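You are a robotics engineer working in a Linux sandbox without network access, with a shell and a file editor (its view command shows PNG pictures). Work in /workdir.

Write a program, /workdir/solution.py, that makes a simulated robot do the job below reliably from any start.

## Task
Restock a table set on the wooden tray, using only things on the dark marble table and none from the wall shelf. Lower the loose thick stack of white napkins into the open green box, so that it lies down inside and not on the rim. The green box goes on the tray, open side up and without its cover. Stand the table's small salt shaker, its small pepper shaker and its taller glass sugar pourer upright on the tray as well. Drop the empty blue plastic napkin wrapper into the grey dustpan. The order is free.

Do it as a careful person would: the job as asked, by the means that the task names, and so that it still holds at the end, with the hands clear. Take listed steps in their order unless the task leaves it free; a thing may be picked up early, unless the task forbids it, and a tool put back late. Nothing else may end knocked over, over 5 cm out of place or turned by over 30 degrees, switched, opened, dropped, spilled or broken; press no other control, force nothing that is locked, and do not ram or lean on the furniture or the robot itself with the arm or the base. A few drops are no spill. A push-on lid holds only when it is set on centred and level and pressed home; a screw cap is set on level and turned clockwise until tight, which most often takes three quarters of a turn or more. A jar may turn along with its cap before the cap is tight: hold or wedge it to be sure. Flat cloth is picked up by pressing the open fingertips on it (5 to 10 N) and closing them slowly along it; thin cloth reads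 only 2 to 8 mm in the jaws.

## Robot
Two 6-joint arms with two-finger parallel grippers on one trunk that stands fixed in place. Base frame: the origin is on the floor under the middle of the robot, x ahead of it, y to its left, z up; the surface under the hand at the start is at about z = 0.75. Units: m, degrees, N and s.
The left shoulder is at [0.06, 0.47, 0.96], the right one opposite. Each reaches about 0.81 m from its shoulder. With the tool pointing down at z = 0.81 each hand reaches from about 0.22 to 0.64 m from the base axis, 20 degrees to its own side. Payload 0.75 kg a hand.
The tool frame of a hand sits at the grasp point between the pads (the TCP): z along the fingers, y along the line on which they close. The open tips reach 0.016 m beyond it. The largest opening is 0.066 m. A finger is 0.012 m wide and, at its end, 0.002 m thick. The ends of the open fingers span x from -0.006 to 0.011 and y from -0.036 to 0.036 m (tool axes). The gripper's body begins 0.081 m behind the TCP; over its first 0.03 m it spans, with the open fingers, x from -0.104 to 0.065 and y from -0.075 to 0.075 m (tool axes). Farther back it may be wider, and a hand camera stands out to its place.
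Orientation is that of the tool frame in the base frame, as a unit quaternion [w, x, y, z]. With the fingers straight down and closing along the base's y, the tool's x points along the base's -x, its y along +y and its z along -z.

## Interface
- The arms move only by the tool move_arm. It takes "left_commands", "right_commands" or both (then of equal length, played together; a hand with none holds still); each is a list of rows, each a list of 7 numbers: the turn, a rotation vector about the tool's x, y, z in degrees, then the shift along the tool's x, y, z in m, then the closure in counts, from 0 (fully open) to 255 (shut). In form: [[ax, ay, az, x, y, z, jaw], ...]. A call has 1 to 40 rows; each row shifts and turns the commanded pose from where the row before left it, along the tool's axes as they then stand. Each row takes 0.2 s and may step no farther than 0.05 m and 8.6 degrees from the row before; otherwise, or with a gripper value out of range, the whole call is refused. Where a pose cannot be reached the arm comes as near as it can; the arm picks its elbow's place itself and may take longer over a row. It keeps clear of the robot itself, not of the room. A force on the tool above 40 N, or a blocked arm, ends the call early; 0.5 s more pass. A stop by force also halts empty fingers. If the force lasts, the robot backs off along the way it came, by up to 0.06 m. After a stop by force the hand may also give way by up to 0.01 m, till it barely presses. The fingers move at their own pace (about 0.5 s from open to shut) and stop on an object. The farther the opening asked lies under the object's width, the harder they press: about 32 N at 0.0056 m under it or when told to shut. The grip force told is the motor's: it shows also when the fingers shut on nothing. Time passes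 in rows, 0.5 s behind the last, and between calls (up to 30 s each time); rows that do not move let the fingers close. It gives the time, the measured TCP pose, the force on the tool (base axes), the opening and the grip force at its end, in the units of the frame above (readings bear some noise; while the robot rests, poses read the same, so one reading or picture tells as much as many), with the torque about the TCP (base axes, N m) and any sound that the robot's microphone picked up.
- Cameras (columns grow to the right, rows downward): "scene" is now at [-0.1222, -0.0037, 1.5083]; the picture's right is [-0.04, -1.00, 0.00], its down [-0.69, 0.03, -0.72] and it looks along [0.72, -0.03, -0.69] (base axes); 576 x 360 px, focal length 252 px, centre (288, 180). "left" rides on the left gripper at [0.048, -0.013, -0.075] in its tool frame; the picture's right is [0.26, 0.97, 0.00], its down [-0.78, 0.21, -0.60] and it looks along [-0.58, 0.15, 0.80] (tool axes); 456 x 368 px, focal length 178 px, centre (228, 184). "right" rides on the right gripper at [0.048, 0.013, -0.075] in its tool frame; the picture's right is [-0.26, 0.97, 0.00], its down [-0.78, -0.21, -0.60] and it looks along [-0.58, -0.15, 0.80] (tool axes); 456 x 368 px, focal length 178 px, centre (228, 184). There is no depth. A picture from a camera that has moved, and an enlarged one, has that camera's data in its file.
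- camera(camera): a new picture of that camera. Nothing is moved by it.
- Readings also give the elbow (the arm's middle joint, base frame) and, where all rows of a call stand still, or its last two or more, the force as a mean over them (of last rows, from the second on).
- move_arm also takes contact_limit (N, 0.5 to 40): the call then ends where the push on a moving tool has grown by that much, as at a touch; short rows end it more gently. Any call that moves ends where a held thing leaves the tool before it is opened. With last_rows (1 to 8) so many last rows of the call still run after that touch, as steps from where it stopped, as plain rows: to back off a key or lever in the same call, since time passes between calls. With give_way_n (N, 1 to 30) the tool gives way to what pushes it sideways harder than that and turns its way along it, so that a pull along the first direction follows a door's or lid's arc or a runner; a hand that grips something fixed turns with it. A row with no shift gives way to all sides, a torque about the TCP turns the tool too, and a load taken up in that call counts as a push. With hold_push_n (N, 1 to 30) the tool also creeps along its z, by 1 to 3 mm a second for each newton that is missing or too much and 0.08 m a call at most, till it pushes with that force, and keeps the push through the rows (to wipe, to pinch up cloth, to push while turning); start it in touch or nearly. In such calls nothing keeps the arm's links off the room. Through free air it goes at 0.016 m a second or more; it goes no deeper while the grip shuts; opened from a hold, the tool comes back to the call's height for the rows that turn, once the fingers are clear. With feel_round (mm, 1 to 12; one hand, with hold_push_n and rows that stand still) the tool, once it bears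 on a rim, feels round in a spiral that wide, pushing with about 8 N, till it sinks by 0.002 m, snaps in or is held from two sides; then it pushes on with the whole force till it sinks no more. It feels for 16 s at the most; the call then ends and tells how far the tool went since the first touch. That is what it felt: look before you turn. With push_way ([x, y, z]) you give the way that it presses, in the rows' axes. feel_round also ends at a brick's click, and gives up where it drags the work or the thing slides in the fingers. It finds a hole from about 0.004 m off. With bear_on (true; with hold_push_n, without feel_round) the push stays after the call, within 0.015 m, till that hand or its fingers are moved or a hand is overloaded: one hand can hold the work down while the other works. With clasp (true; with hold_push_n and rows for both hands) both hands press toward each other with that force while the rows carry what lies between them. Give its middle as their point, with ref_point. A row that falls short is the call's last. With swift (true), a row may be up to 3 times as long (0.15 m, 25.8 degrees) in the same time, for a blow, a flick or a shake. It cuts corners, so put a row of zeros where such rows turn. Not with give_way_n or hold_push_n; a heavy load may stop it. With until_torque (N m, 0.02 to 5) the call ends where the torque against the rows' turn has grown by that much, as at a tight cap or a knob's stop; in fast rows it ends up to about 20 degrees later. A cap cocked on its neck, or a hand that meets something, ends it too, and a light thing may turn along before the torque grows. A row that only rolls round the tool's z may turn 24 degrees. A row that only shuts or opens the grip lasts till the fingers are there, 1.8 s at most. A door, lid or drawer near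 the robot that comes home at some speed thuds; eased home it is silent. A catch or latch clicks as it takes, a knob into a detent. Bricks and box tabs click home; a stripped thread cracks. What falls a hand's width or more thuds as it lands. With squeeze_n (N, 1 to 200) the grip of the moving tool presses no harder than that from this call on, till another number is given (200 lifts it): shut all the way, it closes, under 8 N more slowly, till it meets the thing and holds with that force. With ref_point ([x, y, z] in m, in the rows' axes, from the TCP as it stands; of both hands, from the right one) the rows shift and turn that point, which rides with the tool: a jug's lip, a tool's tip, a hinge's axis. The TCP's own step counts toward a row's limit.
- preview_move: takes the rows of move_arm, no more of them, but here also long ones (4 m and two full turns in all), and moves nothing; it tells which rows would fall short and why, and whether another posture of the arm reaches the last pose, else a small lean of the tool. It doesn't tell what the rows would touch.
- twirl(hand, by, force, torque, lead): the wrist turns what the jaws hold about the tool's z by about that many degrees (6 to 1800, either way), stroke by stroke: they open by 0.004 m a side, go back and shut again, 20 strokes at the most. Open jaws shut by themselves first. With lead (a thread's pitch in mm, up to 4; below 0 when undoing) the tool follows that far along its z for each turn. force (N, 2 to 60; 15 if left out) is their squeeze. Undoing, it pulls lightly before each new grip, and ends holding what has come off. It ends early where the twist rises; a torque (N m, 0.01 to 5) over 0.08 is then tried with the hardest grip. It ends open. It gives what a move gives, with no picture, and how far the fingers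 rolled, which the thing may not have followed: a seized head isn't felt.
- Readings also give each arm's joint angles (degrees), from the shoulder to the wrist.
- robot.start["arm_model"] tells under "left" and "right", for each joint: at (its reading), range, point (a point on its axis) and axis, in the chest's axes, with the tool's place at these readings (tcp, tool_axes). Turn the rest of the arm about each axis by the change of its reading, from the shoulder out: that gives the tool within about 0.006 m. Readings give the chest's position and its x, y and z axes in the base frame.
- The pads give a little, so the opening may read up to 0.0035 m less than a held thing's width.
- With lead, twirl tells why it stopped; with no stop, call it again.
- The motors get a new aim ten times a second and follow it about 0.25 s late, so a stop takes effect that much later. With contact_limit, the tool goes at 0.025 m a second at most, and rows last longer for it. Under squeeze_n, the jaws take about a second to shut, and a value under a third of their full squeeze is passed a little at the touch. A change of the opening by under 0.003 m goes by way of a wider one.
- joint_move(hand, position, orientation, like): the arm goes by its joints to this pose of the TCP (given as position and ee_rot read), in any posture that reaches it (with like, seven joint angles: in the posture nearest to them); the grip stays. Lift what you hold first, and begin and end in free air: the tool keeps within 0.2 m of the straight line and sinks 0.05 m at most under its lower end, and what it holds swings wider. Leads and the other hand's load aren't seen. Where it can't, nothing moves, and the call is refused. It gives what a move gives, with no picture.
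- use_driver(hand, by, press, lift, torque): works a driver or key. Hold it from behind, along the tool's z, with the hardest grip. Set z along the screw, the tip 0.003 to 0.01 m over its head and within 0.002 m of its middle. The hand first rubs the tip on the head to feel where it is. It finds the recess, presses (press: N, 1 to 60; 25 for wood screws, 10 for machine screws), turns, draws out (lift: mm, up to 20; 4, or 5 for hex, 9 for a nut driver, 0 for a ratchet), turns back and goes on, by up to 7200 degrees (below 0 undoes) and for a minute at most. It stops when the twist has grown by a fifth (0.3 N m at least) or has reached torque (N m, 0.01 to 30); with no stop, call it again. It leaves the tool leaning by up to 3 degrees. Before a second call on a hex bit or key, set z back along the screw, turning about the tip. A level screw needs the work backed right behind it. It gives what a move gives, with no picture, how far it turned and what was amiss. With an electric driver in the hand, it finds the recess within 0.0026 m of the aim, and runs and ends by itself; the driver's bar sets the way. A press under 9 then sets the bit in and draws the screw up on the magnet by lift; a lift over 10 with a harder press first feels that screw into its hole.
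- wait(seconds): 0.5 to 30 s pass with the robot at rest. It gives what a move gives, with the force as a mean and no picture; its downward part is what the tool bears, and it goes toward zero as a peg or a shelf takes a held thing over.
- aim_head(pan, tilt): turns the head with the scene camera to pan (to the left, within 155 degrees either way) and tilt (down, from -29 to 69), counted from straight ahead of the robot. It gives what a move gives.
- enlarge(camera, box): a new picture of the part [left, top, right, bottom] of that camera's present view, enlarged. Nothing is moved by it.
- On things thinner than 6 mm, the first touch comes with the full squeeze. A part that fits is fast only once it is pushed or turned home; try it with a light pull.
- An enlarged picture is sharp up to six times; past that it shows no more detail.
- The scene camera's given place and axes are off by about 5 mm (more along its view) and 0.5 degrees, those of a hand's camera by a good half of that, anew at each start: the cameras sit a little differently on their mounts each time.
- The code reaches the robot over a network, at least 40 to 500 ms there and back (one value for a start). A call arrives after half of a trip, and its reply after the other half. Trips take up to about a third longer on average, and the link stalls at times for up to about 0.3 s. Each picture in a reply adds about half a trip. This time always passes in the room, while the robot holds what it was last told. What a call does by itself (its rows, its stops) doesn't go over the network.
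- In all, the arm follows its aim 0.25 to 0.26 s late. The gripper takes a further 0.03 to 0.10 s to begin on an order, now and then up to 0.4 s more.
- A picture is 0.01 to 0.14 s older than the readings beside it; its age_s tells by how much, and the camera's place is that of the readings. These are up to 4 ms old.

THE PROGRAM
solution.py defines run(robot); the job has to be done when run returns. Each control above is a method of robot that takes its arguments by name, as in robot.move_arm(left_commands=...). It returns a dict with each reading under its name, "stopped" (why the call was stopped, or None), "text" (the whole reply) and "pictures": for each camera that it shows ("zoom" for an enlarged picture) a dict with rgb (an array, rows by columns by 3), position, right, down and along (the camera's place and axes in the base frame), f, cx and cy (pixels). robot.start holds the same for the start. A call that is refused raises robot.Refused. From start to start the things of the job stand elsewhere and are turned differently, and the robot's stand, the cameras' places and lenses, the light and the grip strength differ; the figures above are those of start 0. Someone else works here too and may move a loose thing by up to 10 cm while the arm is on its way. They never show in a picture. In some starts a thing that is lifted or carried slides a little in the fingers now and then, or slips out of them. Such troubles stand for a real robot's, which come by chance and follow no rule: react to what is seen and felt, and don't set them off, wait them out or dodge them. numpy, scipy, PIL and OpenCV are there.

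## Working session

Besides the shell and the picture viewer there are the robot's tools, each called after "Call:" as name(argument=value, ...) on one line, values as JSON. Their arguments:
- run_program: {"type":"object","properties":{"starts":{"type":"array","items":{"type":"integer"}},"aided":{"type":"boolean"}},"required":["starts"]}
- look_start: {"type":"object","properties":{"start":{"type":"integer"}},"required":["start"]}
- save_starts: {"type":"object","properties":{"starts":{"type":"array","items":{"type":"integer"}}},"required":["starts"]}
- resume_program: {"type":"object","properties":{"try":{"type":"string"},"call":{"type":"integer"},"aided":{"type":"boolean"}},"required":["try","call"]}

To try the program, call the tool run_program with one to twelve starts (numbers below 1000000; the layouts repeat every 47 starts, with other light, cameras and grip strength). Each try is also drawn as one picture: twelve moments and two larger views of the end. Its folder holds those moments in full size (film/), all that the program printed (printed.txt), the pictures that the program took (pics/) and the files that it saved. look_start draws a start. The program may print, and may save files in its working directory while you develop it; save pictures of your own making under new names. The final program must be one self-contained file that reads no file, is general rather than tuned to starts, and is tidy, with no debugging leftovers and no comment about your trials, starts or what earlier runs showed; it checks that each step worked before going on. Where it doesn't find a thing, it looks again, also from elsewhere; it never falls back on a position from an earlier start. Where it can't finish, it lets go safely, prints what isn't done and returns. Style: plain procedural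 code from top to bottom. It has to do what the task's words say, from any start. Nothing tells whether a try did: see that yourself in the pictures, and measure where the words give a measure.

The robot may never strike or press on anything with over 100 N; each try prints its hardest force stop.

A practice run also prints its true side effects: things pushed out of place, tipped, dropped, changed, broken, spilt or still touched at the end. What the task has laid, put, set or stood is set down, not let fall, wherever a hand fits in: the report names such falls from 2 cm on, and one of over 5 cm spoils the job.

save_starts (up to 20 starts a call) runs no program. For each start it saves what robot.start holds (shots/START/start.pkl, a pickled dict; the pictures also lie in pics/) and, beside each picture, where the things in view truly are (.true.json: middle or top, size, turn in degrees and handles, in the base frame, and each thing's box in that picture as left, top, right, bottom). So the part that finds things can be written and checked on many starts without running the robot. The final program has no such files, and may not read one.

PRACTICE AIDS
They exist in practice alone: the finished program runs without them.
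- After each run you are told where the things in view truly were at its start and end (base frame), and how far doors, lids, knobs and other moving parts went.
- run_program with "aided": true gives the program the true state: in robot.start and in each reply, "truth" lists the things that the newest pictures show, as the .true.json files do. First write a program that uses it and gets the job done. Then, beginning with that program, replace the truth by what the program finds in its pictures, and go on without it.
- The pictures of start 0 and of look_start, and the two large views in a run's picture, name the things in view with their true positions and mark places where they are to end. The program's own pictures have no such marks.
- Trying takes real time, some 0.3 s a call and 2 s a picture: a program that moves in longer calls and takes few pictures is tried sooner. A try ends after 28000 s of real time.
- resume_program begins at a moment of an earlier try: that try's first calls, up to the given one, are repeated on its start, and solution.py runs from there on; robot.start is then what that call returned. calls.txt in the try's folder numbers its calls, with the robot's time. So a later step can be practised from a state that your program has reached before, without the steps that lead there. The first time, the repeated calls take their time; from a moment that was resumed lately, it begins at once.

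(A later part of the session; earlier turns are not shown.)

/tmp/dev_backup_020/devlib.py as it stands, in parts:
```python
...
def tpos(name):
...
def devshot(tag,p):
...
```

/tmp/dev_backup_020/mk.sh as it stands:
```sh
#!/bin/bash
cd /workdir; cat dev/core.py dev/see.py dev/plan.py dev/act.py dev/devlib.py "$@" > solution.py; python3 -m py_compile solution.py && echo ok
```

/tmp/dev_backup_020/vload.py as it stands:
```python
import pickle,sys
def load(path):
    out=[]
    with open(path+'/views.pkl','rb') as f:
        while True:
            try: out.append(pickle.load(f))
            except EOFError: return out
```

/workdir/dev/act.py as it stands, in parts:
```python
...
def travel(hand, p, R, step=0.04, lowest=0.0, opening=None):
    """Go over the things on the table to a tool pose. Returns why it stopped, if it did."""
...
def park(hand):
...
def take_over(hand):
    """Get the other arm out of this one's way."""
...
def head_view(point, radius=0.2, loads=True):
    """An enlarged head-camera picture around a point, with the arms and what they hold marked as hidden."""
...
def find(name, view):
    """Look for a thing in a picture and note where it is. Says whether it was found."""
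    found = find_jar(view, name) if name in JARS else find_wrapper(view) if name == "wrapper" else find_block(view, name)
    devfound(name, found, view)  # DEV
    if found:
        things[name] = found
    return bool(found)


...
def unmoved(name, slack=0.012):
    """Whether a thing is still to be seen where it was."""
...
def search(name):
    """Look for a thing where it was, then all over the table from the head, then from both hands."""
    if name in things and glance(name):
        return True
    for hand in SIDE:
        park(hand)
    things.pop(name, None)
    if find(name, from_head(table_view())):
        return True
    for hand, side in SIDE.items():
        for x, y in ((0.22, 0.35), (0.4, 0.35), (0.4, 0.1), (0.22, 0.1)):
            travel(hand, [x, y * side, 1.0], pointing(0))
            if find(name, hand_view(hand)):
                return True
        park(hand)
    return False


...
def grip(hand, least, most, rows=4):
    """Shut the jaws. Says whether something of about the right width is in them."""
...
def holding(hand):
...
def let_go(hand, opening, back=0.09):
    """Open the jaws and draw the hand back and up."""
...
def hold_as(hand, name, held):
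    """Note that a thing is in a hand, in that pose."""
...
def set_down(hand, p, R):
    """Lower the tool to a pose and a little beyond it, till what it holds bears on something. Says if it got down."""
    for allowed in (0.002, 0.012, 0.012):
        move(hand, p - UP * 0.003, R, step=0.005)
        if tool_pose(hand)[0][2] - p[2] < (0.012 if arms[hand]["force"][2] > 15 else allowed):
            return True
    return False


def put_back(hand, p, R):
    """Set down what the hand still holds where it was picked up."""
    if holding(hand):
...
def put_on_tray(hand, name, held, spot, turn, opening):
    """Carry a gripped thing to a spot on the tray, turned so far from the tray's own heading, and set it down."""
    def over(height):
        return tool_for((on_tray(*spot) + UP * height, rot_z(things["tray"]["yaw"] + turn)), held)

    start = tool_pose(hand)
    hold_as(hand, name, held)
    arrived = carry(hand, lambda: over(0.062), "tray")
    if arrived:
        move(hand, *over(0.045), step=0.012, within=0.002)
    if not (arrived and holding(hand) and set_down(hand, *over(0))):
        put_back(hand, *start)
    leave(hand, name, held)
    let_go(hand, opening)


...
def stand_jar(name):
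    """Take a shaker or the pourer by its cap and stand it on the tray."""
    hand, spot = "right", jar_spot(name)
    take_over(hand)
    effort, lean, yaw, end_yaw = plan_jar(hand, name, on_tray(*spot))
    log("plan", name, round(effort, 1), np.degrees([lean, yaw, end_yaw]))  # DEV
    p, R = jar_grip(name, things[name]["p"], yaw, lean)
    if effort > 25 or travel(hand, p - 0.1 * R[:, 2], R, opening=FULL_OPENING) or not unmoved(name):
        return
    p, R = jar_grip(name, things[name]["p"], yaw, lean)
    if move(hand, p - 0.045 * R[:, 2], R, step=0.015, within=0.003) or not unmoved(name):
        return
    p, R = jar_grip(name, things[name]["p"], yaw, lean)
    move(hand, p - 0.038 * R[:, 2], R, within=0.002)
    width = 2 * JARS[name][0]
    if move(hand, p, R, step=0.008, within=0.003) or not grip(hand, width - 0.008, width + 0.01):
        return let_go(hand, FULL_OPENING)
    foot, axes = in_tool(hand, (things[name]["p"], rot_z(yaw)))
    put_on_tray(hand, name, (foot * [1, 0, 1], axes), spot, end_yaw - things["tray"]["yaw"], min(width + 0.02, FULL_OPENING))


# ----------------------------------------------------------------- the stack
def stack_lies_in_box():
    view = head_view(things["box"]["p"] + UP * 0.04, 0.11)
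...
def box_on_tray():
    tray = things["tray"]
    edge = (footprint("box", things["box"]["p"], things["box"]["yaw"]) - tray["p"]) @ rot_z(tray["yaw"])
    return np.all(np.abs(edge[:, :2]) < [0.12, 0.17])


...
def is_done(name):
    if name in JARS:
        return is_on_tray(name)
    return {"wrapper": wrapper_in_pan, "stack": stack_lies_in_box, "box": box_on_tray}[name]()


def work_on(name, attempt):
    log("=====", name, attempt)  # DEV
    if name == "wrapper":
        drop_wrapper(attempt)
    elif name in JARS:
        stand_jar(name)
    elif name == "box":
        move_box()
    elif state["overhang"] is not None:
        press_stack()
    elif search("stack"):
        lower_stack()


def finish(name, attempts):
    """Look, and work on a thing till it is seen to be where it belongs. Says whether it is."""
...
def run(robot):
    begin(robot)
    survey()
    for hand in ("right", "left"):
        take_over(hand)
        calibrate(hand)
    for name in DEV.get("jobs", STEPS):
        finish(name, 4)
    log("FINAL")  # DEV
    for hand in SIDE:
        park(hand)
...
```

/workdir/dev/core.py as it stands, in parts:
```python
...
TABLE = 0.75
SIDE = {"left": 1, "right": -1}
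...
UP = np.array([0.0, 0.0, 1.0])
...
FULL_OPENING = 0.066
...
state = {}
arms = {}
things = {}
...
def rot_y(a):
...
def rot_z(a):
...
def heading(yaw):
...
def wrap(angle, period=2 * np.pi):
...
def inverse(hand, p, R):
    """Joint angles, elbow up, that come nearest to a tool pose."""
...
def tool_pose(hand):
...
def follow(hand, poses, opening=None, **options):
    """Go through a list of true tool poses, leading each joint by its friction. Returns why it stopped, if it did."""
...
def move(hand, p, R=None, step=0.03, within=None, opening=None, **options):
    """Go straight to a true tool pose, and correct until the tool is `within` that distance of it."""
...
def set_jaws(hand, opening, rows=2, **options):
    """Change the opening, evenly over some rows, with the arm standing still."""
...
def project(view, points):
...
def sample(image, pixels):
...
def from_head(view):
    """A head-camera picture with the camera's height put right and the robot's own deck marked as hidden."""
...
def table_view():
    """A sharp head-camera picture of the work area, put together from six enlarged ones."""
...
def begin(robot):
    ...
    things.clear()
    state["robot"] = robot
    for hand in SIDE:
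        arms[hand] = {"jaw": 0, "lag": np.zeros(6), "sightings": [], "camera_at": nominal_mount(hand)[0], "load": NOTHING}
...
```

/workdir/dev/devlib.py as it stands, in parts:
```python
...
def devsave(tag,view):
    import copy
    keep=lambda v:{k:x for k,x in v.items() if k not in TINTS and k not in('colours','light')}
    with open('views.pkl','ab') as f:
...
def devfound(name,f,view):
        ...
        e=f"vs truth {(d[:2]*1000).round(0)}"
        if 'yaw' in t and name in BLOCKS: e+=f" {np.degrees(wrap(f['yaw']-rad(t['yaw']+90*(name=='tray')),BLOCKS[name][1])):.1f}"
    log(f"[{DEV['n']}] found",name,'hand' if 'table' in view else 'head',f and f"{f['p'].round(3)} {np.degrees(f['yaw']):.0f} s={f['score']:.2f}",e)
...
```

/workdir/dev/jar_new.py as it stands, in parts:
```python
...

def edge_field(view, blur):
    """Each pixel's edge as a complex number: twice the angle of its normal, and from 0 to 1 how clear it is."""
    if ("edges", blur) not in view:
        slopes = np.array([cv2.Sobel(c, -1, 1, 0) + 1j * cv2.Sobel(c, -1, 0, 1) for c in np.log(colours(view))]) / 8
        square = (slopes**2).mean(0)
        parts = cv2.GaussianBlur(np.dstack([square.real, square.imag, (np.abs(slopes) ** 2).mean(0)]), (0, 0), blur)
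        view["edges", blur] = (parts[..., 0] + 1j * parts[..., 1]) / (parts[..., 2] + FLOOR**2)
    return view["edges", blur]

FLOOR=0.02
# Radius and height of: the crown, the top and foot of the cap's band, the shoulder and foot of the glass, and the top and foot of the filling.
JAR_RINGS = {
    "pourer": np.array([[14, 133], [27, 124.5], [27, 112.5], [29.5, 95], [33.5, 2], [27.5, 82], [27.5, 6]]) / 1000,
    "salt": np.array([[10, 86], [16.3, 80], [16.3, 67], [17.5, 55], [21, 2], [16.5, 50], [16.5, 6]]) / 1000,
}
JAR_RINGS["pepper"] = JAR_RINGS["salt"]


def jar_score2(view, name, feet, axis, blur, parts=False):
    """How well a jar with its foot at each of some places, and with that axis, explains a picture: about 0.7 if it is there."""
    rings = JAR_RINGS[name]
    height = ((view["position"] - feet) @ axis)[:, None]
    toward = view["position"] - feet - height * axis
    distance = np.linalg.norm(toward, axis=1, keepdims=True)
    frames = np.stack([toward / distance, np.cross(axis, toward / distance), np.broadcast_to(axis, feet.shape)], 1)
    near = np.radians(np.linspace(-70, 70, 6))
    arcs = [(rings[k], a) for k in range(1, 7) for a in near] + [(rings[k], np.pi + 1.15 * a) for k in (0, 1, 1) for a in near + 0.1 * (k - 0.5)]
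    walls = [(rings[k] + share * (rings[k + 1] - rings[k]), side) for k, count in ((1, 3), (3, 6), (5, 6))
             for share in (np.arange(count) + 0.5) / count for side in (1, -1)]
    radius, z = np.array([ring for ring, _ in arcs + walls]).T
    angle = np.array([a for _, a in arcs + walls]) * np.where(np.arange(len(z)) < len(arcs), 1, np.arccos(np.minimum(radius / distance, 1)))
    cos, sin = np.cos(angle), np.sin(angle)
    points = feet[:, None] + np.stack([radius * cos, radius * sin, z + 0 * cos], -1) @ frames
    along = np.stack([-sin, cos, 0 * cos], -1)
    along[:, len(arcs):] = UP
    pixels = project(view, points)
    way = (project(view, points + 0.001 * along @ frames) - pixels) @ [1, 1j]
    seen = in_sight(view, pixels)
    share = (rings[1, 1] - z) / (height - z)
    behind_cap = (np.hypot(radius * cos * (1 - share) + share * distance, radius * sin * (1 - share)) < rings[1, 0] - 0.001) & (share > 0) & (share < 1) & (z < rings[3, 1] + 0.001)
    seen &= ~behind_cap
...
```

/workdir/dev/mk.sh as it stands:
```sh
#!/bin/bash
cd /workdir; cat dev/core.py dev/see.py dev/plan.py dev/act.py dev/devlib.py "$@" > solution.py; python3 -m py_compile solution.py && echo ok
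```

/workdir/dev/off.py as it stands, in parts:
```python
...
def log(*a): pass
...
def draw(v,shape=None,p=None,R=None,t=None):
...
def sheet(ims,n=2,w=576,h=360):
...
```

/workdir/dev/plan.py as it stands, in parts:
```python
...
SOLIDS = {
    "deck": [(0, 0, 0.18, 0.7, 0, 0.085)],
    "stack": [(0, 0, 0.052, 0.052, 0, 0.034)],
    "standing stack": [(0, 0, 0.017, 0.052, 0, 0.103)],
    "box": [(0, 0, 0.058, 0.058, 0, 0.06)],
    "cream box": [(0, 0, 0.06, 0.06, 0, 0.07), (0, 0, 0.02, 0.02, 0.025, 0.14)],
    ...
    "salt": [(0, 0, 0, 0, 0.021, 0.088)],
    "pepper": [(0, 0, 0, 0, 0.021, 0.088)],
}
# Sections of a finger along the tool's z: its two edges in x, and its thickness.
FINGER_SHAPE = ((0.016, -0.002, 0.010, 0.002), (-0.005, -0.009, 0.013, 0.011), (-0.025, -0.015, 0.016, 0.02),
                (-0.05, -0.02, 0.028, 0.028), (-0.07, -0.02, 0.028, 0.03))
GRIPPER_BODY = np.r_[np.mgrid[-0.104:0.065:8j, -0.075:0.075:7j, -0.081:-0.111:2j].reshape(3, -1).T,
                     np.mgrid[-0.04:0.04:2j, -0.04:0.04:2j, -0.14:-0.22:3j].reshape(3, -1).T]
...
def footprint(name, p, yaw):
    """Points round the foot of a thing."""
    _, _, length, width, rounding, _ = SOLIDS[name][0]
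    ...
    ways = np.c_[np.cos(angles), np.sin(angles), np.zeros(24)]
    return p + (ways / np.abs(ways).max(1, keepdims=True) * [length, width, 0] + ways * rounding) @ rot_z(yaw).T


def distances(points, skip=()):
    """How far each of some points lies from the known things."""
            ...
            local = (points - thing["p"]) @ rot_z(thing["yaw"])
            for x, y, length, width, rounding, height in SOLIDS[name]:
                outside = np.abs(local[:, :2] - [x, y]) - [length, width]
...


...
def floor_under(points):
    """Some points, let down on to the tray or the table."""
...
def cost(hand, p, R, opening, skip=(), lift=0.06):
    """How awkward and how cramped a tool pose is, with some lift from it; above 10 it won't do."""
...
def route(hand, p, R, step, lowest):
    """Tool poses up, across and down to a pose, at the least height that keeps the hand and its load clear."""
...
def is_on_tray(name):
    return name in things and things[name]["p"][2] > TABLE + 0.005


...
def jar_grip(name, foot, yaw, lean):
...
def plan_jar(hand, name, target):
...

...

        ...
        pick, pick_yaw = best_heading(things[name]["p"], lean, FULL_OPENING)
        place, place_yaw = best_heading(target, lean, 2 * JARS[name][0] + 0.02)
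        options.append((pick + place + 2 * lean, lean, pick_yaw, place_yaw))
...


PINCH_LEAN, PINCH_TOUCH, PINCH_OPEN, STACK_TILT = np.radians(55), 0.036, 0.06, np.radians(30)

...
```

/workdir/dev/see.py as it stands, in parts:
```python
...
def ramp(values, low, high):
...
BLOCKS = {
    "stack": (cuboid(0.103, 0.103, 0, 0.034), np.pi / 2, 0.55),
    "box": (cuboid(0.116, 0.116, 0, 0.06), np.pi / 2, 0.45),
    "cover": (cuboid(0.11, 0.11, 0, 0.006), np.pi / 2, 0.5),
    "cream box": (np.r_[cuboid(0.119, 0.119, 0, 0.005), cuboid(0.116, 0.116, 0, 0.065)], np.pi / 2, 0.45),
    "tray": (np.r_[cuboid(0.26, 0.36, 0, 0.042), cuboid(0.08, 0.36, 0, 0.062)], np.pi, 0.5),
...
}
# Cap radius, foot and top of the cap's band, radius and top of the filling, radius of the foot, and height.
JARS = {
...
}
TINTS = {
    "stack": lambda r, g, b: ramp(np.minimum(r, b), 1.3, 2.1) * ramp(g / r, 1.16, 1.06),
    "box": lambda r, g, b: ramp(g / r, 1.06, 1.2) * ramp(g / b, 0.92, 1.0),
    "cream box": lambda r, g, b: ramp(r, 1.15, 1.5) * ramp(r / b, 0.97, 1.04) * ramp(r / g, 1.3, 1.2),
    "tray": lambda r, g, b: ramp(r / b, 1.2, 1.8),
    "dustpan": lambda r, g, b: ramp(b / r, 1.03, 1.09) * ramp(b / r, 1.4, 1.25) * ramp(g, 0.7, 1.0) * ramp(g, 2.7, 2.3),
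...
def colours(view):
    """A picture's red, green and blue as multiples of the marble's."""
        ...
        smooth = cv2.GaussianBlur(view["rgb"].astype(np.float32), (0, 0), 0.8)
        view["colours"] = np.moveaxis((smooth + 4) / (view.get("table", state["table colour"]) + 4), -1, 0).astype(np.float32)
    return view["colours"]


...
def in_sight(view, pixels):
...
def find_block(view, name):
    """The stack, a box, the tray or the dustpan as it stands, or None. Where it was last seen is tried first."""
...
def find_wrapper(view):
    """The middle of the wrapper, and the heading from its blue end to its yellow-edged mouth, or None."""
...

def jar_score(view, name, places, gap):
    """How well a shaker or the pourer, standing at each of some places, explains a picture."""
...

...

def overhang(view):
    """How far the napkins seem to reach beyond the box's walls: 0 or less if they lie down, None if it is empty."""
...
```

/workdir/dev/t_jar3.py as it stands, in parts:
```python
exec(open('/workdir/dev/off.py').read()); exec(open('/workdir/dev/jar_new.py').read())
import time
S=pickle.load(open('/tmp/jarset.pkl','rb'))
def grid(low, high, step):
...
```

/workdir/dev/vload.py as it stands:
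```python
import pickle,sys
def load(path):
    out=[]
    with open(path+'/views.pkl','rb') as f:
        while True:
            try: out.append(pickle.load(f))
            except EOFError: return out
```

```bash
cd /workdir; cat > /tmp/v2.py <<'E'
import pickle,numpy as np
out=pickle.load(open('/tmp/jarout.pkl','rb'))
for o in out:
    if o['tag']!='end' and ((o['T'] and o['T'][0]<.6) or (o['F'][0]>.47 and o['F'][1]>.04) or (not o['T'] and o['run'][:3]=='021')): print(o['run'],o['n'],o['tag'],o['name'],o['kind'],o['T'] and np.round(o['T'][:5],2),np.round(o['F'][:5],2))
# consistency of position error within a run
import collections
D=collections.defaultdict(list)
for o in out:
    if o['T'] and o['T'][0]>.55: D[o['run'],o['name'],tuple(o['foot'].round(2))].append((o['kind'],(o['T'][5]-o['foot'])[:2]*1000))
dev=[]
for k,v in D.items():
    h=[e for kd,e in v if kd=='head']; a=[e for kd,e in v if kd=='hand']
    if h and a: dev+= [e-np.mean(h,0) for e in a]
dev=np.array(dev); print('hand-head',dev.mean(0).round(1),dev.std(0).round(1),np.abs(dev).max(0).round(1))
E
python3 /tmp/v2.py
```

```text
019_start7 87 spot pourer pourer hand [0.34 0.01 0.31 0.33  nan] [ 0.24  0.12  0.22  0.93 -0.11]
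020_start0 113 spot pepper pepper head [ 0.59  0.01  0.55  1.   -0.49] [0.38 0.1  0.33 1.   0.29]
020_start1 87 spot salt salt hand [0.7  0.01 0.67 1.   0.37] [ 0.49  0.08  0.44  0.7  -0.51]
020_start4 57 spot pourer pourer hand [0.34 0.01 0.3  0.3   nan] [ 0.33  0.17  0.36  0.68 -1.18]
020_start4 60 spot pourer pourer hand [0.34 0.01 0.29 0.3   nan] [0.34 0.12 0.34 0.62 0.05]
020_start4 124 spot pepper pepper hand [0.75 0.01 0.67 1.   0.04] [ 0.49  0.05  0.48  0.92 -0.15]
021_start10 51 spot pourer pourer hand [0.59 0.01 0.59 0.86 0.15] [0.35 0.02 0.31 0.92 0.17]
021_start10 59 spot pourer pourer hand [0.59 0.01 0.57 0.86 0.2 ] [0.32 0.03 0.31 0.96 0.22]
021_start10 72 spot salt salt hand [0.59 0.01 0.57 1.   0.14] [ 0.33  0.06  0.34  0.85 -0.7 ]
021_start10 95 spot pepper pepper hand [ 0.67  0.01  0.61  1.   -0.53] [ 0.5   0.07  0.49  0.76 -0.14]
021_start10 113 spot pepper pepper hand None [ 0.24  0.13  0.21  0.89 -0.29]
021_start10 115 spot pepper pepper hand None [ 0.23  0.13  0.2   0.93 -0.27]
021_start10 117 spot pepper pepper hand None [ 0.22  0.13  0.2   0.93 -0.29]
021_start10 119 spot pepper pepper hand None [ 0.23  0.06  0.19  0.6  -0.19]
021_start10 212 spot pourer pourer hand [0.42 0.01 0.4  0.42  nan] [0.35 0.05 0.32 0.58 0.02]
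021_start10 242 spot pepper pepper hand None [ 0.47  0.07  0.46  1.   -0.24]
021_start10 245 spot pepper pepper hand None [ 0.48  0.07  0.47  1.   -0.26]
021_start10 248 spot pepper pepper hand None [ 0.47  0.07  0.46  1.   -0.24]
021_start11 47 spot pourer pourer hand [0.52 0.01 0.52 0.87 0.56] [0.35 0.02 0.33 0.92 0.56]
021_start11 49 spot pourer pourer hand [0.56 0.01 0.54 0.75 0.42] [0.35 0.07 0.3  0.5   nan]
021_start11 51 spot pourer pourer hand [0.52 0.01 0.53 0.76 0.46] [ 0.31  0.11  0.34  0.52 -1.19]
021_start11 53 spot pourer pourer hand [0.54 0.01 0.5  0.76 0.37] [0.34 0.07 0.3  0.62  nan]
021_start11 55 spot pourer pourer hand [0.55 0.01 0.54 0.74 0.46] [ 0.3   0.1   0.29  0.6  -0.19]
021_start11 74 spot pourer pourer hand [0.57 0.01 0.52 0.58  nan] [ 0.36  0.07  0.34  0.74 -0.63]
021_start11 77 spot pourer pourer head [0.59 0.   0.6  0.57 0.53] [0.4  0.04 0.38 0.83 0.26]
021_start11 238 spot pepper pepper head [ 0.58  0.01  0.5   1.   -0.26] [0.34 0.03 0.32 1.   0.41]
021_start14 67 spot pourer pourer hand None [0.67 0.02 0.65 0.89 0.62]
021_start14 89 spot salt salt hand None [0.72 0.02 0.7  0.95 0.3 ]
021_start14 92 spot pepper pepper head [ 0.59  0.01  0.55  0.9  -0.42] [ 0.48  0.03  0.34  0.83 -0.6 ]
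021_start15 136 spot salt salt hand [0.65 0.01 0.6  1.   0.23] [0.48 0.14 0.42 0.68 0.38]
021_start15 138 spot salt salt hand [0.57 0.01 0.56 1.   0.24] [ 0.41  0.11  0.39  0.89 -0.14]
021_start15 268 spot salt salt head [0.56 0.01 0.46 1.   0.29] [0.38 0.11 0.39 1.   0.14]
hand-head [-0.3  0. ] [1.5 1.6] [6.8 6.1]
```

```bash
cd /workdir; mkdir -p /tmp/b021 && cp dev/{core,see,plan,act,devlib}.py /tmp/b021/; python3 - <<'E'
import re
s=open('dev/see.py').read()
a=s.index('# Cap radius, foot and top'); b=s.index('TINTS = {')
s=s[:a]+'''# Radius and height of a jar's rings: its crown, the top and foot of its cap's band, the shoulder and foot of its glass,
# and the top and foot of its filling.
SHAKER = np.array([[10, 86], [16.3, 80], [16.3, 67], [17.5, 55], [21, 2], [16.5, 50], [16.5, 6]]) / 1000
POURER = np.array([[14, 133], [27, 124.5], [27, 112.5], [29.5, 95], [33.5, 2], [27.5, 82], [27.5, 6]]) / 1000
JARS = {"pourer": POURER, "salt": SHAKER, "pepper": SHAKER}
FALLEN = np.radians(93)
'''+s[b:]
a=s.index('def jar_score'); b=s.index('def overhang')
s=s[:a]+'''def edge_field(view, blur):
    """Each pixel's edge as a complex number: twice the angle of its normal, and from 0 to 1 how clear it is."""
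    if ("edges", blur) not in view:
        slopes = np.array([cv2.Sobel(c, -1, 1, 0) + 1j * cv2.Sobel(c, -1, 0, 1) for c in np.log(colours(view))]) / 8
        square = (slopes**2).mean(0)
        parts = cv2.GaussianBlur(np.dstack([square.real, square.imag, (np.abs(slopes) ** 2).mean(0)]), (0, 0), blur)
        view["edges", blur] = (parts[..., 0] + 1j * parts[..., 1]) / (parts[..., 2] + 0.0004)
    return view["edges", blur]


def jar_score(view, name, middles, yaw, tilt, blur):
    """How well a jar over each of some places, tipped so far toward `yaw`, explains a picture: about 0.7 if it is there."""
    rings, axis = JARS[name], heading(yaw) * np.sin(tilt) + UP * np.cos(tilt)
    feet = middles + np.sin(tilt) * (UP * rings[4, 0] - heading(yaw) * rings[0, 1] / 2)
    height = ((view["position"] - feet) @ axis)[:, None]
    toward = view["position"] - feet - height * axis
    distance = np.linalg.norm(toward, axis=1, keepdims=True)
    frames = np.stack([toward / distance, np.cross(axis, toward / distance), np.broadcast_to(axis, feet.shape)], 1)

    near = np.radians(np.linspace(-70, 70, 6))
    arcs = [(ring, a) for ring in rings[1:] for a in near] \\
        + [(rings[k], np.pi + 1.15 * a) for k, count in ((0, 6), (1, 12)) for a in np.linspace(near[0], near[-1], count)]
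    walls = [(rings[k] + (rings[k + 1] - rings[k]) * (i + 0.5) / count, side)
             for k, count in ((1, 3), (3, 6), (5, 6)) for i in range(count) for side in (1, -1)]
    radius, z = np.array([ring for ring, _ in arcs + walls]).T
    on_wall = np.arange(len(z)) >= len(arcs)
    angle = np.array([a for _, a in arcs + walls]) * np.where(on_wall, np.arccos(np.minimum(radius / distance, 1)), 1)
    x, y = radius * np.cos(angle), radius * np.sin(angle)
    points = feet[:, None] + np.stack([x, y, z + 0 * x], -1) @ frames
    pixels = project(view, points)
    along = np.where(on_wall[:, None], 0.02 * UP, np.stack([-y, x, 0 * x], -1))
    way = (project(view, points + 0.05 * along @ frames) - pixels) @ [1, 1j] + 1e-9
    share = (rings[1, 1] - z) / (height - z)
    behind_cap = (z <= rings[3, 1]) & (height > rings[1, 1]) \\
        & (np.hypot(x + share * (distance - x), y - share * y) < rings[1, 0] - 0.001)
    seen = in_sight(view, pixels) & ~behind_cap
    u, v = np.moveaxis(np.where(seen[..., None], pixels, 0).astype(int), -1, 0)
    fit = -(edge_field(view, blur)[v, u] * np.conj(way) / way).real * seen

    filling = project(view, feet[:, None] + np.outer([0.25, 0.5, 0.75], rings[5, 1] * UP) @ frames + rings[5, 0] * frames[:, :1])
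    light = (np.log(sample(colours(view)[1], filling)) * in_sight(view, filling)).mean(1)
    return fit.sum(1) / np.maximum(seen.sum(1), 0.7 * len(z)) - 0.1 * ramp(light if name == "pepper" else -light, 0.1, 0.35)


def find_jar(view, name, tilt, reach):
    """A shaker or the pourer, upright or fallen, within `reach` of where it was last seen, or None."""
    def grid(low, high, step):
        xy = np.mgrid[low[0]:high[0]:step, low[1]:high[1]:step].reshape(2, -1).T
        return floor_under(np.c_[xy, np.zeros(len(xy))])

    last = things.get(name, {"p": UP * TABLE})["p"]
    places = grid(np.maximum(last - reach, [0.16, -0.7, 0]), np.minimum(last + reach, [0.8, 0.4, 0]), 0.006 if tilt else 0.004)
    places = places[distances(places + UP * 0.03, (name, "wrapper")) > 0.005]
    if not len(places):
        return None
    yaws, turns = (np.radians(np.arange(0, 360, 10)), np.radians(np.arange(-8, 9, 2))) if tilt else ([0.0], [0.0])
    scores = np.array([jar_score(view, name, places, yaw, tilt, 3 if tilt else 2) for yaw in yaws])
    found = []
    for _ in range(10 if tilt else 4):
        i, k = np.unravel_index(scores.argmax(), scores.shape)
        scores[np.ix_(np.abs(wrap(np.subtract(yaws, yaws[i]))) < 0.5, np.linalg.norm(places - places[k], axis=1) < 0.015)] = 0
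        fine = grid(places[k] - 0.007, places[k] + 0.007, 0.0008)
        for yaw in np.add(turns, yaws[i]):
            close = jar_score(view, name, fine, yaw, tilt, 1) - 0.06 * ramp(np.linalg.norm(fine - last, axis=1), 0.012, 0.02)
            found.append({"p": fine[close.argmax()], "yaw": yaw, "tilt": tilt, "score": close.max()})
    return max((f for f in found if f["score"] > 0.46), key=lambda f: f["score"], default=None)


'''+s[b:]
open('dev/see.py','w').write(s)
E
cat > dev/t_jar4.py <<'E'
exec(open('/workdir/dev/off.py').read())
import time
S=pickle.load(open('/tmp/jarset.pkl','rb')); bad=0; sc=[]
for s in S:
    if s['tag']=='end': continue
    v=s['view']; state['table colour']=s['colour']; name=s['name']; foot=s['c']*[1,1,0]
    things.clear(); things.update(s['things'])
    if s['tilt']:
        if s['run']=='021_start15' and s['kind']=='hand': continue
        t0=time.time(); things[name]=dict(p=floor_under(foot)+[.03,.02,0],yaw=0); u=find_jar(v,name,0,.13); f=find_jar(v,name,FALLEN,.2)
        print('LYING',s['run'],s['n'],name,s['kind'],'upright:',u and round(u['score'],2),'fallen:',f and (((f['p']-foot)[:2]*1000).round(),round(np.degrees(f['yaw'])),round(f['score'],2)),s['t']['yaw'],f'{time.time()-t0:.0f}s')
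    else:
        if s['tag']=='survey':
            for k in list(JARS)[list(JARS).index(name):]: things.pop(k,None)
        else: things[name]=dict(p=floor_under(foot)+[.03,.02,0],yaw=0)
        f=find_jar(v,name,0,1 if s['tag']=='survey' else .13)
        if f: sc.append(f['score'])
        if f is None or np.linalg.norm((f['p']-foot)[:2])>.02: print(s['run'],s['n'],s['tag'],name,s['kind'],f and (((f['p']-foot)[:2]*1000).round(),round(f['score'],2)),end=' | ')
    for k in [k for k in v if k in('colours','light') or isinstance(k,tuple)]: v.pop(k)
print(); print(np.percentile(sc,[0,2,5,50,100]))
E
time python3 dev/t_jar4.py
```

```text
019_start5 51 spot pourer pourer hand None | 019_start5 54 spot pourer pourer hand None | 019_start7 87 spot pourer pourer hand None | 019_start7 89 spot pourer pourer hand None | 020_start0 112 spot pepper pepper hand None | 020_start0 115 spot pepper pepper hand None | 020_start4 57 spot pourer pourer hand None | 020_start4 60 spot pourer pourer hand None | 021_start10 113 spot pepper pepper hand None | 021_start10 115 spot pepper pepper hand None | 021_start10 117 spot pepper pepper hand None | 021_start10 119 spot pepper pepper hand None | 021_start10 212 spot pourer pourer hand None | LYING 021_start10 236 pourer hand upright: None fallen: (array([ -0., -12.]), 198, np.float64(0.54)) -55.0 2s
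LYING 021_start10 239 salt hand upright: None fallen: None -19.0 1s
021_start10 242 spot pepper pepper hand None | 021_start10 245 spot pepper pepper hand None | 021_start10 248 spot pepper pepper hand None | 021_start11 47 spot pourer pourer hand None | LYING 021_start11 236 salt head upright: None fallen: None -136.0 3s
LYING 021_start15 68 pourer head upright: None fallen: None 12.0 3s
LYING 021_start15 88 pourer head upright: None fallen: None 12.0 3s
LYING 021_start15 91 pourer head upright: None fallen: None 12.0 3s
LYING 021_start15 111 pourer head upright: None fallen: None 12.0 3s
LYING 021_start15 114 pourer head upright: None fallen: None 12.0 3s
LYING 021_start15 259 pourer head upright: None fallen: None 12.0 3s

[0.489 0.51  0.537 0.64  0.749]
real	1m44.949s
user	1m31.200s
sys	0m13.028s
```

```bash
cd /workdir; cat > /tmp/v3.py <<'E'
exec(open('/workdir/dev/off.py').read())
S=[s for s in pickle.load(open('/tmp/jarset.pkl','rb')) if s['tilt'] and (s['run'],s['n']) in(('021_start15',68),('021_start15',259),('021_start10',239),('021_start10',236))]
ims=[]
for s in S:
    v=s['view']; state['table colour']=s['colour']; name=s['name']; things.clear(); things.update(s['things'])
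    g=np.mgrid[-.02:.02:.001,-.02:.02:.001].reshape(2,-1).T; P=floor_under(s['c']+np.c_[g,0*g[:,0]])
    best=max((sc.max(),y,tuple(P[sc.argmax()])) for y in np.radians(np.arange(0,360,3)) for sc in [jar_score(v,name,P,y,FALLEN,1)])
    print(s['run'],s['n'],s['t'],round(best[0],2),np.degrees(best[1]),np.array(best[2]), jar_score(v,name,np.array([best[2]]),best[1],FALLEN,3))
    im=draw(v); y=best[1]; R=rot_z(y)@rot_y(FALLEN); rings=JARS[name]; foot=np.array(best[2])+UP*rings[4,0]-heading(y)*rings[0,1]/2
    c=project(v,s['c']).astype(int); k=4; im=cv2.resize(im,None,fx=k,fy=k,interpolation=cv2.INTER_CUBIC)
    for r,z in rings:
        for a in np.arange(0,6.28,.3): cv2.circle(im,tuple((k*project(v,foot+R@[r*np.cos(a),r*np.sin(a),z])).astype(int)),1,(0,0,255),-1)
    x0,y0=max(c[0]*k-320,0),max(c[1]*k-200,0); ims.append(im[y0:y0+400,x0:x0+640])
sheet(ims,2,640,400)
E
python3 /tmp/v3.py
```

```text
021_start10 236 {'name': 'sugar pourer', 'centre': [0.624, -0.252, 0.79], 'size': [0.068, 0.068, 0.135], 'yaw': -55.0, 'tilt': 93, 'foot_top_z': [0.746, 0.833]} 0.59 201.00000000000003 [ 0.623 -0.262  0.759] [0.558]
021_start10 239 {'name': 'salt shaker', 'centre': [0.7, -0.158, 0.778], 'size': [0.042, 0.042, 0.088], 'yaw': -19.0, 'tilt': 93, 'foot_top_z': [0.746, 0.81]} 0.48 66.0 [ 0.7   -0.172  0.759] [0.394]
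021_start15 68 {'name': 'sugar pourer', 'centre': [0.457, -0.316, 0.781], 'size': [0.068, 0.068, 0.135], 'yaw': 12.0, 'tilt': 93, 'foot_top_z': [0.729, 0.832]} 0.5 99.0 [ 0.453 -0.319  0.75 ] [0.533]
021_start15 259 {'name': 'sugar pourer', 'centre': [0.457, -0.316, 0.781], 'size': [0.068, 0.068, 0.135], 'yaw': 12.0, 'tilt': 93, 'foot_top_z': [0.729, 0.832]} 0.39 102.0 [ 0.448 -0.315  0.75 ] [0.306]
```

View /workdir/dev/g.png

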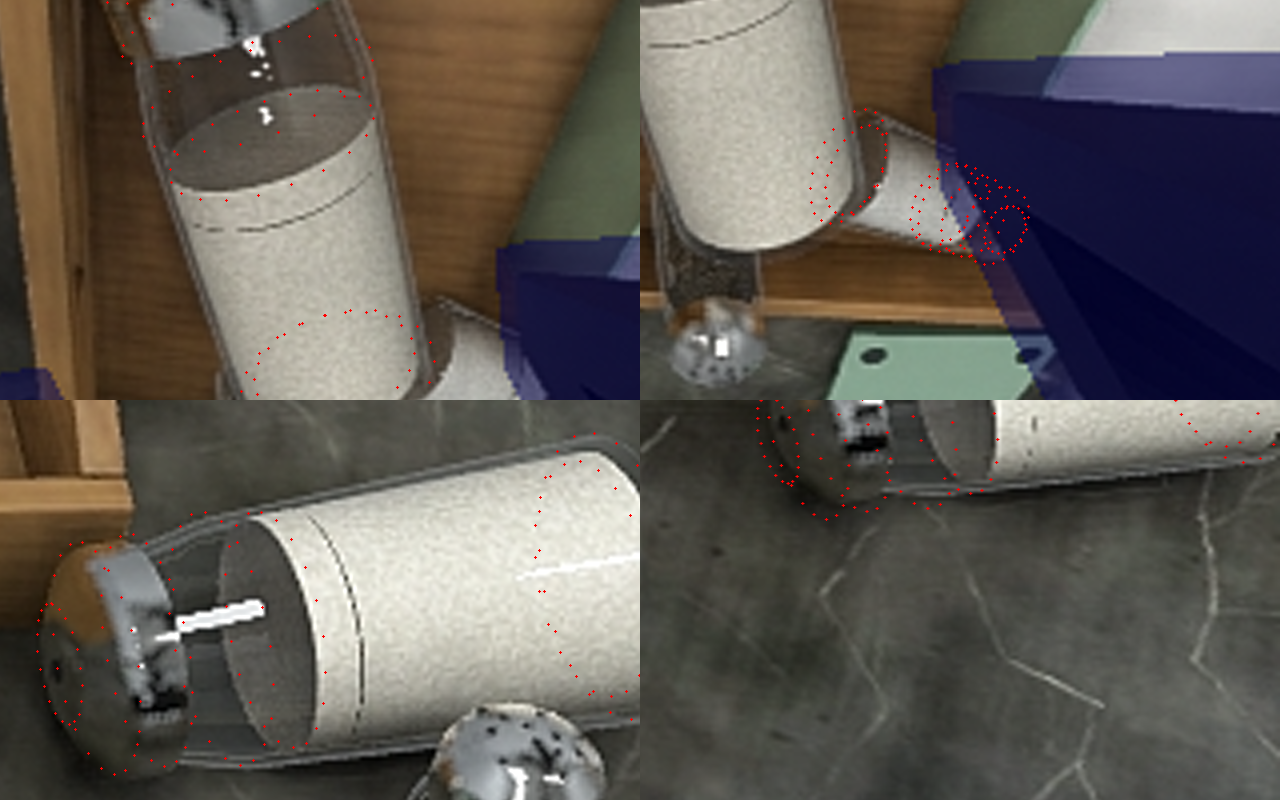

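```bash
cd /workdir; python3 - <<'E'
def sub(path,pairs):
    s=open(path).read()
    for a,b in pairs:
        assert s.count(a)==1,(path,s.count(a),a)
        s=s.replace(a,b)
    open(path,'w').write(s)
sub('dev/see.py',[
('''def find_jar(view, name, tilt, reach):
    """A shaker or the pourer, upright or fallen, within `reach` of where it was last seen, or None."""''',
'''def find_jar(view, name, tilt):
    """A shaker or the pourer, upright or fallen, or None. Near where it was last seen, if it was."""'''),
('''    last = things.get(name, {"p": UP * TABLE})["p"]
    places = grid(np.maximum(last - reach, [0.16, -0.7, 0]), np.minimum(last + reach, [0.8, 0.4, 0]), 0.006 if tilt else 0.004)
    places = places[distances(places + UP * 0.03, (name, "wrapper")) > 0.005]
''','''    last, reach = (things[name]["p"], 0.13) if name in things else (UP * TABLE, 1)
    places = grid(np.maximum(last - reach, [0.16, -0.7, 0]), np.minimum(last + reach, [0.8, 0.4, 0]), 0.006 if tilt else 0.004)
    places = places[in_sight(view, project(view, places + UP * (0.02 if tilt else JARS[name][1, 1])))
                    & (distances(places + UP * 0.03, (name, "wrapper")) > 0.005)]
'''),
('''    return max((f for f in found if f["score"] > 0.46), key=lambda f: f["score"], default=None)''',
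'''    best = max(found, key=lambda f: f["score"])
    log("   jar score", name, round(tilt), round(best["score"], 2))  # DEV
    return best if best["score"] > (0.36 if tilt else 0.46) else None'''),
])
sub('dev/plan.py',[
('''    "standing stack": [(0, 0, 0.017, 0.052, 0, 0.103)],
''',''),
('''    "pepper": [(0, 0, 0, 0, 0.021, 0.088)],
}
''','''    "pepper": [(0, 0, 0, 0, 0.021, 0.088)],
}
FALLEN_SOLIDS = {name: [(0, 0, rings[0, 1] / 2, rings[3, 0], 0, 2 * rings[4, 0])] for name, rings in JARS.items()}
'''),
('''    """Points round the foot of a thing."""''','''    """Points all over the foot of a thing."""'''),
('''    return p + (ways / np.abs(ways).max(1, keepdims=True) * [length, width, 0] + ways * rounding) @ rot_z(yaw).T
''','''    edge = ways / np.abs(ways).max(1, keepdims=True) * [length, width, 0] + ways * rounding
    return p + np.r_[edge, edge[::3] / 2, edge[:1] * 0] @ rot_z(yaw).T
'''),
('''height in SOLIDS[name]:''','''height in (FALLEN_SOLIDS if thing.get("tilt") else SOLIDS)[name]:'''),
('''    return name in things and things[name]["p"][2] > TABLE + 0.005
''','''    return name in things and things[name]["p"][2] > TABLE + 0.005 and not things[name].get("tilt")
'''),
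('''2 * JARS[name][0] + 0.02)''','''2 * JARS[name][1, 0] + 0.02)'''),
('''PINCH_LEAN, PINCH_TOUCH''','''def raising(name, lean, swing):
    """Tool poses that hold a fallen jar's cap and tip the jar up on to its foot, swinging it round by so much."""
    jar, rings = things[name], JARS[name]
    p, R = jar_grip(name, np.array([-rings[4, 0], 0, 0]), np.pi * (lean < 0), lean)
    rim = jar["p"] - heading(jar["yaw"]) * rings[0, 1] / 2
    turns = [rot_z(jar["yaw"] + swing * share) @ rot_y(FALLEN * (1 - share)) for share in np.linspace(0, 1, 25)]
    return [(rim + turn @ (p - 0.007 * R[:, 2]), turn @ R) for turn in turns]


def plan_raising(name):
    """The cost, the hand, its lean against the jar's axis, and the swing for standing a fallen jar up."""
    def pose_cost(hand, p, R):
        lowest = (p + GRIPPER_BODY @ R.T)[:, 2].min() - things[name]["p"][2]
        return cost(hand, p, R, 2 * JARS[name][1, 0] + 0.01, (name,), 0.03) + np.exp(-(lowest - 0.025) / 0.006)

    options = []
    for lean in np.radians([-65, -55, -45, -35, 35, 45, 55, 65, 75]):
        for swing in np.radians([-90, -45, 0, 45, 90]):
            poses = raising(name, lean, swing)[::4]
            for hand in SIDE:
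                costs = [pose_cost(hand, *pose) for pose in poses]
                jerk = np.abs(np.diff([inverse(hand, *pose) for pose in poses], axis=0)).max()
                options.append((costs[0] + max(costs[1:]) + 8 * jerk**2 + abs(swing), hand, lean, swing))
    return min(options)


PINCH_LEAN, PINCH_TOUCH'''),
])
sub('dev/act.py',[
('''    found = find_jar(view, name) if name in JARS else find_wrapper(view) if name == "wrapper" else find_block(view, name)
''','''    if name not in JARS:
        found = find_wrapper(view) if name == "wrapper" else find_block(view, name)
    elif name in things:
        found = find_jar(view, name, things[name].get("tilt", 0))
    else:
        found = find_jar(view, name, 0) or find_jar(view, name, FALLEN)
'''),
('''    things.pop(name, None)
    if find(name, from_head(table_view())):
        return True
''','''    last = things.pop(name, None)
    if last and find(name, head_view(last["p"] + UP * 0.03)) or find(name, from_head(table_view())):
        return True
'''),
('''                return True
        park(hand)
    return False
''','''                return True
        park(hand)
    things.update({name: last} if last else {})
    return False
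'''),
('''    for allowed in (0.002, 0.012, 0.012):
        move(hand, p - UP * 0.003, R, step=0.005)
        if tool_pose(hand)[0][2] - p[2] < (0.012 if arms[hand]["force"][2] > 15 else allowed):
            return True
    return False
''','''    for allowed in (0.002, 0.012, 0.012):
        stopped = move(hand, p - UP * 0.003, R, step=0.005)
        bears = stopped or arms[hand]["force"][2] > 15
        if tool_pose(hand)[0][2] - p[2] < (0.012 if bears else allowed):
            return holding(hand)
        if bears:
            break
    return False
'''),
('''    if not (arrived and holding(hand) and set_down(hand, *over(0))):
        put_back(hand, *start)
''','''    if arrived and holding(hand) and set_down(hand, *over(0)):
        state["set down"].add(name)
    else:
        put_back(hand, *start)
'''),
('''    start = tool_pose(hand)
    hold_as(hand, name, held)
    arrived''','''    start = tool_pose(hand)
    state["set down"].discard(name)
    hold_as(hand, name, held)
    arrived'''),
('''    width = 2 * JARS[name][0]
''','''    width = 2 * JARS[name][1, 0]
'''),
('''# ----------------------------------------------------------------- the stack
''','''def raise_jar(name):
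    """Take a fallen shaker or pourer by its cap and tip it up on to its foot."""
    effort, hand, lean, swing = plan_raising(name)
    log("plan raising", name, round(effort, 1), hand, np.degrees([lean, swing, things[name]["yaw"]]))  # DEV
    take_over(hand)
    width = 2 * JARS[name][1, 0]
    opening = min(width + 0.022, FULL_OPENING)
    p, R = raising(name, lean, swing)[0]
    if effort > 200 or travel(hand, p - 0.09 * R[:, 2], R, opening=opening) or not unmoved(name):
        return
    p, R = raising(name, lean, swing)[0]
    move(hand, p - 0.045 * R[:, 2], R, step=0.015, within=0.002)
    if not move(hand, p, R, step=0.005) and grip(hand, width - 0.008, width + 0.012):
        poses = raising(name, lean, swing)
        follow(hand, poses[1:])
        if holding(hand):
            move(hand, *poses[-1], step=0.005)
            things[name] = {"p": floor_under(tool_pose(hand)[0]), "yaw": 0}
    devshot("raised", things[name]["p"])  # DEV
    let_go(hand, opening)


# ----------------------------------------------------------------- the stack
'''),
('''        return is_on_tray(name)
    return {"wrapper": wrapper_in_pan, "stack": stack_lies_in_box, "box": box_on_tray}[name]()
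''','''        return name in state["set down"] and is_on_tray(name)
    return {"wrapper": wrapper_in_pan, "stack": stack_lies_in_box, "box": box_on_tray}[name]()
'''),
('''    return np.all(np.abs(edge[:, :2]) < [0.12, 0.17])''','''    return "box" in state["set down"] and np.all(np.abs(edge[:, :2]) < [0.12, 0.17])'''),
('''    elif name in JARS:
        stand_jar(name)
''','''    elif name in JARS and things[name].get("tilt"):
        raise_jar(name)
    elif name in JARS:
        stand_jar(name)
'''),
('''        finish(name, 4)''','''        finish(name, 6)'''),
])
sub('dev/core.py',[('''    state["robot"] = robot
''','''    state.update({"robot": robot, "set down": set()})
''')])
s=open('dev/devlib.py').read()
s=s.replace("keep=lambda v:{k:x for k,x in v.items() if k not in TINTS and k not in('colours','light')}","keep=lambda v:{k:x for k,x in v.items() if k not in TINTS and k not in('colours','light') and isinstance(k,str)}")
s=s.replace("""        if 'yaw' in t and name in BLOCKS:""","""        if t.get('tilt'): e+=f" TILT {t['tilt']} z {tpos(name)[2]}"
        if f.get('tilt'): e+=' FALLEN'
        if 'yaw' in t and name in BLOCKS:""")
open('dev/devlib.py','w').write(s)
E
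cat dev/t_plan.py; bash dev/mk.sh
```

```text
import sys,glob,json,time
for f in ('core','see','plan'): exec(open(f'/workdir/dev/{f}.py').read())
np.set_printoptions(precision=3,suppress=True,linewidth=200)
D=lambda a:int(round(np.degrees(wrap(a))))
def layout(s):
    d={}
    for f in glob.glob(f'/workdir/shots/{s}/pics/*.true.json'):
        for t in json.load(open(f))['things']: d[t['name']+('T' if 'top' in t else '')]=t
    things.clear(); P=lambda t:np.r_[t.get('centre',t.get('top'))[:2],TABLE]
    things['deck']={'p':UP*TABLE,'yaw':0}
    for n,k,y in(('stack','napkin stack',7),('box','spare napkin box',0),('tray','trayT',90),('dustpan','dustpanT',0),('wrapper','napkin wrapper',105),('pourer','sugar pourer',0),('salt','salt shaker',0),('pepper','pepper shaker',0)):
        things[n]={'p':P(d[k]),'yaw':np.radians(d[k].get('yaw',0)+y)}
    things['cream box']={'p':things['stack']['p']+[.23,-.67,0],'yaw':.14}
def one(a):
    global BEHIND
    s,BEHIND=a
    layout(s); t=time.time(); out=f'{s:2d} '; cs=[]
    del things['wrapper']
    for n in JARS:
        spot=jar_spot(n); c,l,a,b=plan_jar('right',n,on_tray(*spot)); out+=f'{n[:2]} c{c:.1f} l{D(l)} | '; things[n]={'p':on_tray(*spot),'yaw':0}; cs.append(c)
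    c,r,a,b=plan_stack(); out+=f'stk c{c:.1f} r{D(r)} {D(a)} {D(b)} | '; del things['stack']; cs.append(c)
    c,h,side,l,a,spot,turn=plan_box(); c-=10*reach_to("left",on_tray(*spot)); out+=f'box {h[0]} c{c:.1f} s{side} l{D(l)} {D(a)} {(spot*1000).round().astype(int)} {D(turn+things["tray"]["yaw"])}'; cs.append(c)
    P=[things[n]['p'] for n in JARS]; cs.append(min(np.linalg.norm(P[i]-P[j]) for i,j in((0,1),(0,2),(1,2)))*1000)
    return out+f' {time.time()-t:.1f}s',cs
if __name__=='__main__':
  from multiprocessing import Pool
  for B in map(float,sys.argv[1:]):
    o=Pool(2).map(one,[(s,B) for s in range(30)]); c=np.array([x[1] for x in o])
    print(B,'mean',c.mean(0),'max',c.max(0),'min gap',c[:,-1].min())
    for x in o:
        if max(x[1][:5])>6: print(x[0])
ok
```

```bash
cd /workdir; time python3 dev/t_plan.py 0
```

```text
0.0 mean [ 3.316  3.5    2.532  3.596  3.488 77.108] max [ 5.661 12.216  5.205  6.196  5.481 87.158] min gap 66.76076692189807
 4 po c2.9 l30 | sa c12.2 l30 | pe c2.4 l10 | stk c3.7 r-90 -83 -153 | box r c3.4 s-1 l30 27 [ 28 -77] 4 2.0s
11 po c4.0 l40 | sa c9.1 l30 | pe c2.8 l10 | stk c3.0 r-90 -83 -126 | box r c4.5 s-1 l30 54 [ 28 -77] 10 2.3s
19 po c4.6 l50 | sa c3.8 l30 | pe c2.1 l20 | stk c6.2 r90 7 -27 | box r c5.5 s-1 l40 -27 [ 28 -46] -2 2.2s
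25 po c2.2 l30 | sa c2.2 l10 | pe c3.7 l0 | stk c6.2 r-90 -83 -166 | box r c3.3 s-1 l30 104 [ 28 -77] -5 3.3s
real	0m44.246s
user	1m23.928s
sys	0m0.121s
```

```bash
cd /workdir; cat > dev/exp_drop.py <<'E'
import os
_travel=travel; _hold_as=hold_as
def hold_as(hand,name,held):
    DEV['held']=name; _hold_as(hand,name,held)
def travel(hand,p,R,step=0.04,lowest=0.0,opening=None):
    name=DEV.get('held')
    if len(arms[hand]['load']) and name in DEV['drop']:
        share=DEV['drop'].pop(name); path=route(hand,np.asarray(p,float),R,step,lowest)
        if share is None: share=np.random.default_rng(int(abs(p[0])*1e6)).uniform(.15,.9)
        k=max(2,int(len(path)*share))
        follow(hand,path[:k]); arms[hand]['jaw']=0; follow(hand,(path[k:]+path[-1:]*3)[:3]); set_jaws(hand,0)
        log('DROPPED',name,round(share,2)); devshot('dropped',floor_under(tool_pose(hand)[0]))
        return 'dropped'
    return _travel(hand,p,R,step,lowest,opening)
E
cat > /tmp/x.py <<'E'
DEV['jobs']=['pourer','salt','pepper']; DEV['drop']={'pourer':None,'salt':None,'pepper':None}
E
bash dev/mk.sh dev/exp_drop.py /tmp/x.py
cat > dev/sum.py <<'E'
import sys,glob,re
for d in sorted(glob.glob(f'/workdir/runs/{sys.argv[1]}_*'),key=lambda d:int(d.split('start')[1])):
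    L=open(d+'/log.txt').read().split('\n'); o=[]
    for l in L:
        if l.startswith('====='):
            if not l.endswith(' 0'): o.append('RETRY'+l[5:])
        elif 'STOP' in l: o.append(l.split(' ')[0]+(' SLIPPED' if 'left the tool' in l else ' FORCE' if 'force on' in l else l[l.index('STOP'):][:90]))
        elif l.endswith('None ') and 'found' in l: o.append(l.strip().replace('found ','no ').replace(' None',''))
        elif l.startswith('overhang') and 'None' not in l: o.append('oh %.1f'%(1000*float(l.split()[1])))
        elif l.startswith(('DROPPED','plan raising','FINAL')): o.append(l)
        elif 'FALLEN' in l or 'TILT' in l: o.append(re.sub(r'\[ ?0\.\d+ .*?\]','',l).replace('found ','').replace('vs truth ',''))
        elif 'sound' in l or 'heard' in l: o.append(l.split(' ')[0]+l[l.index('grip'):][9:120])
    print(d.split('/')[-1],'|',' ; '.join(o))
E
```

```text
ok
```

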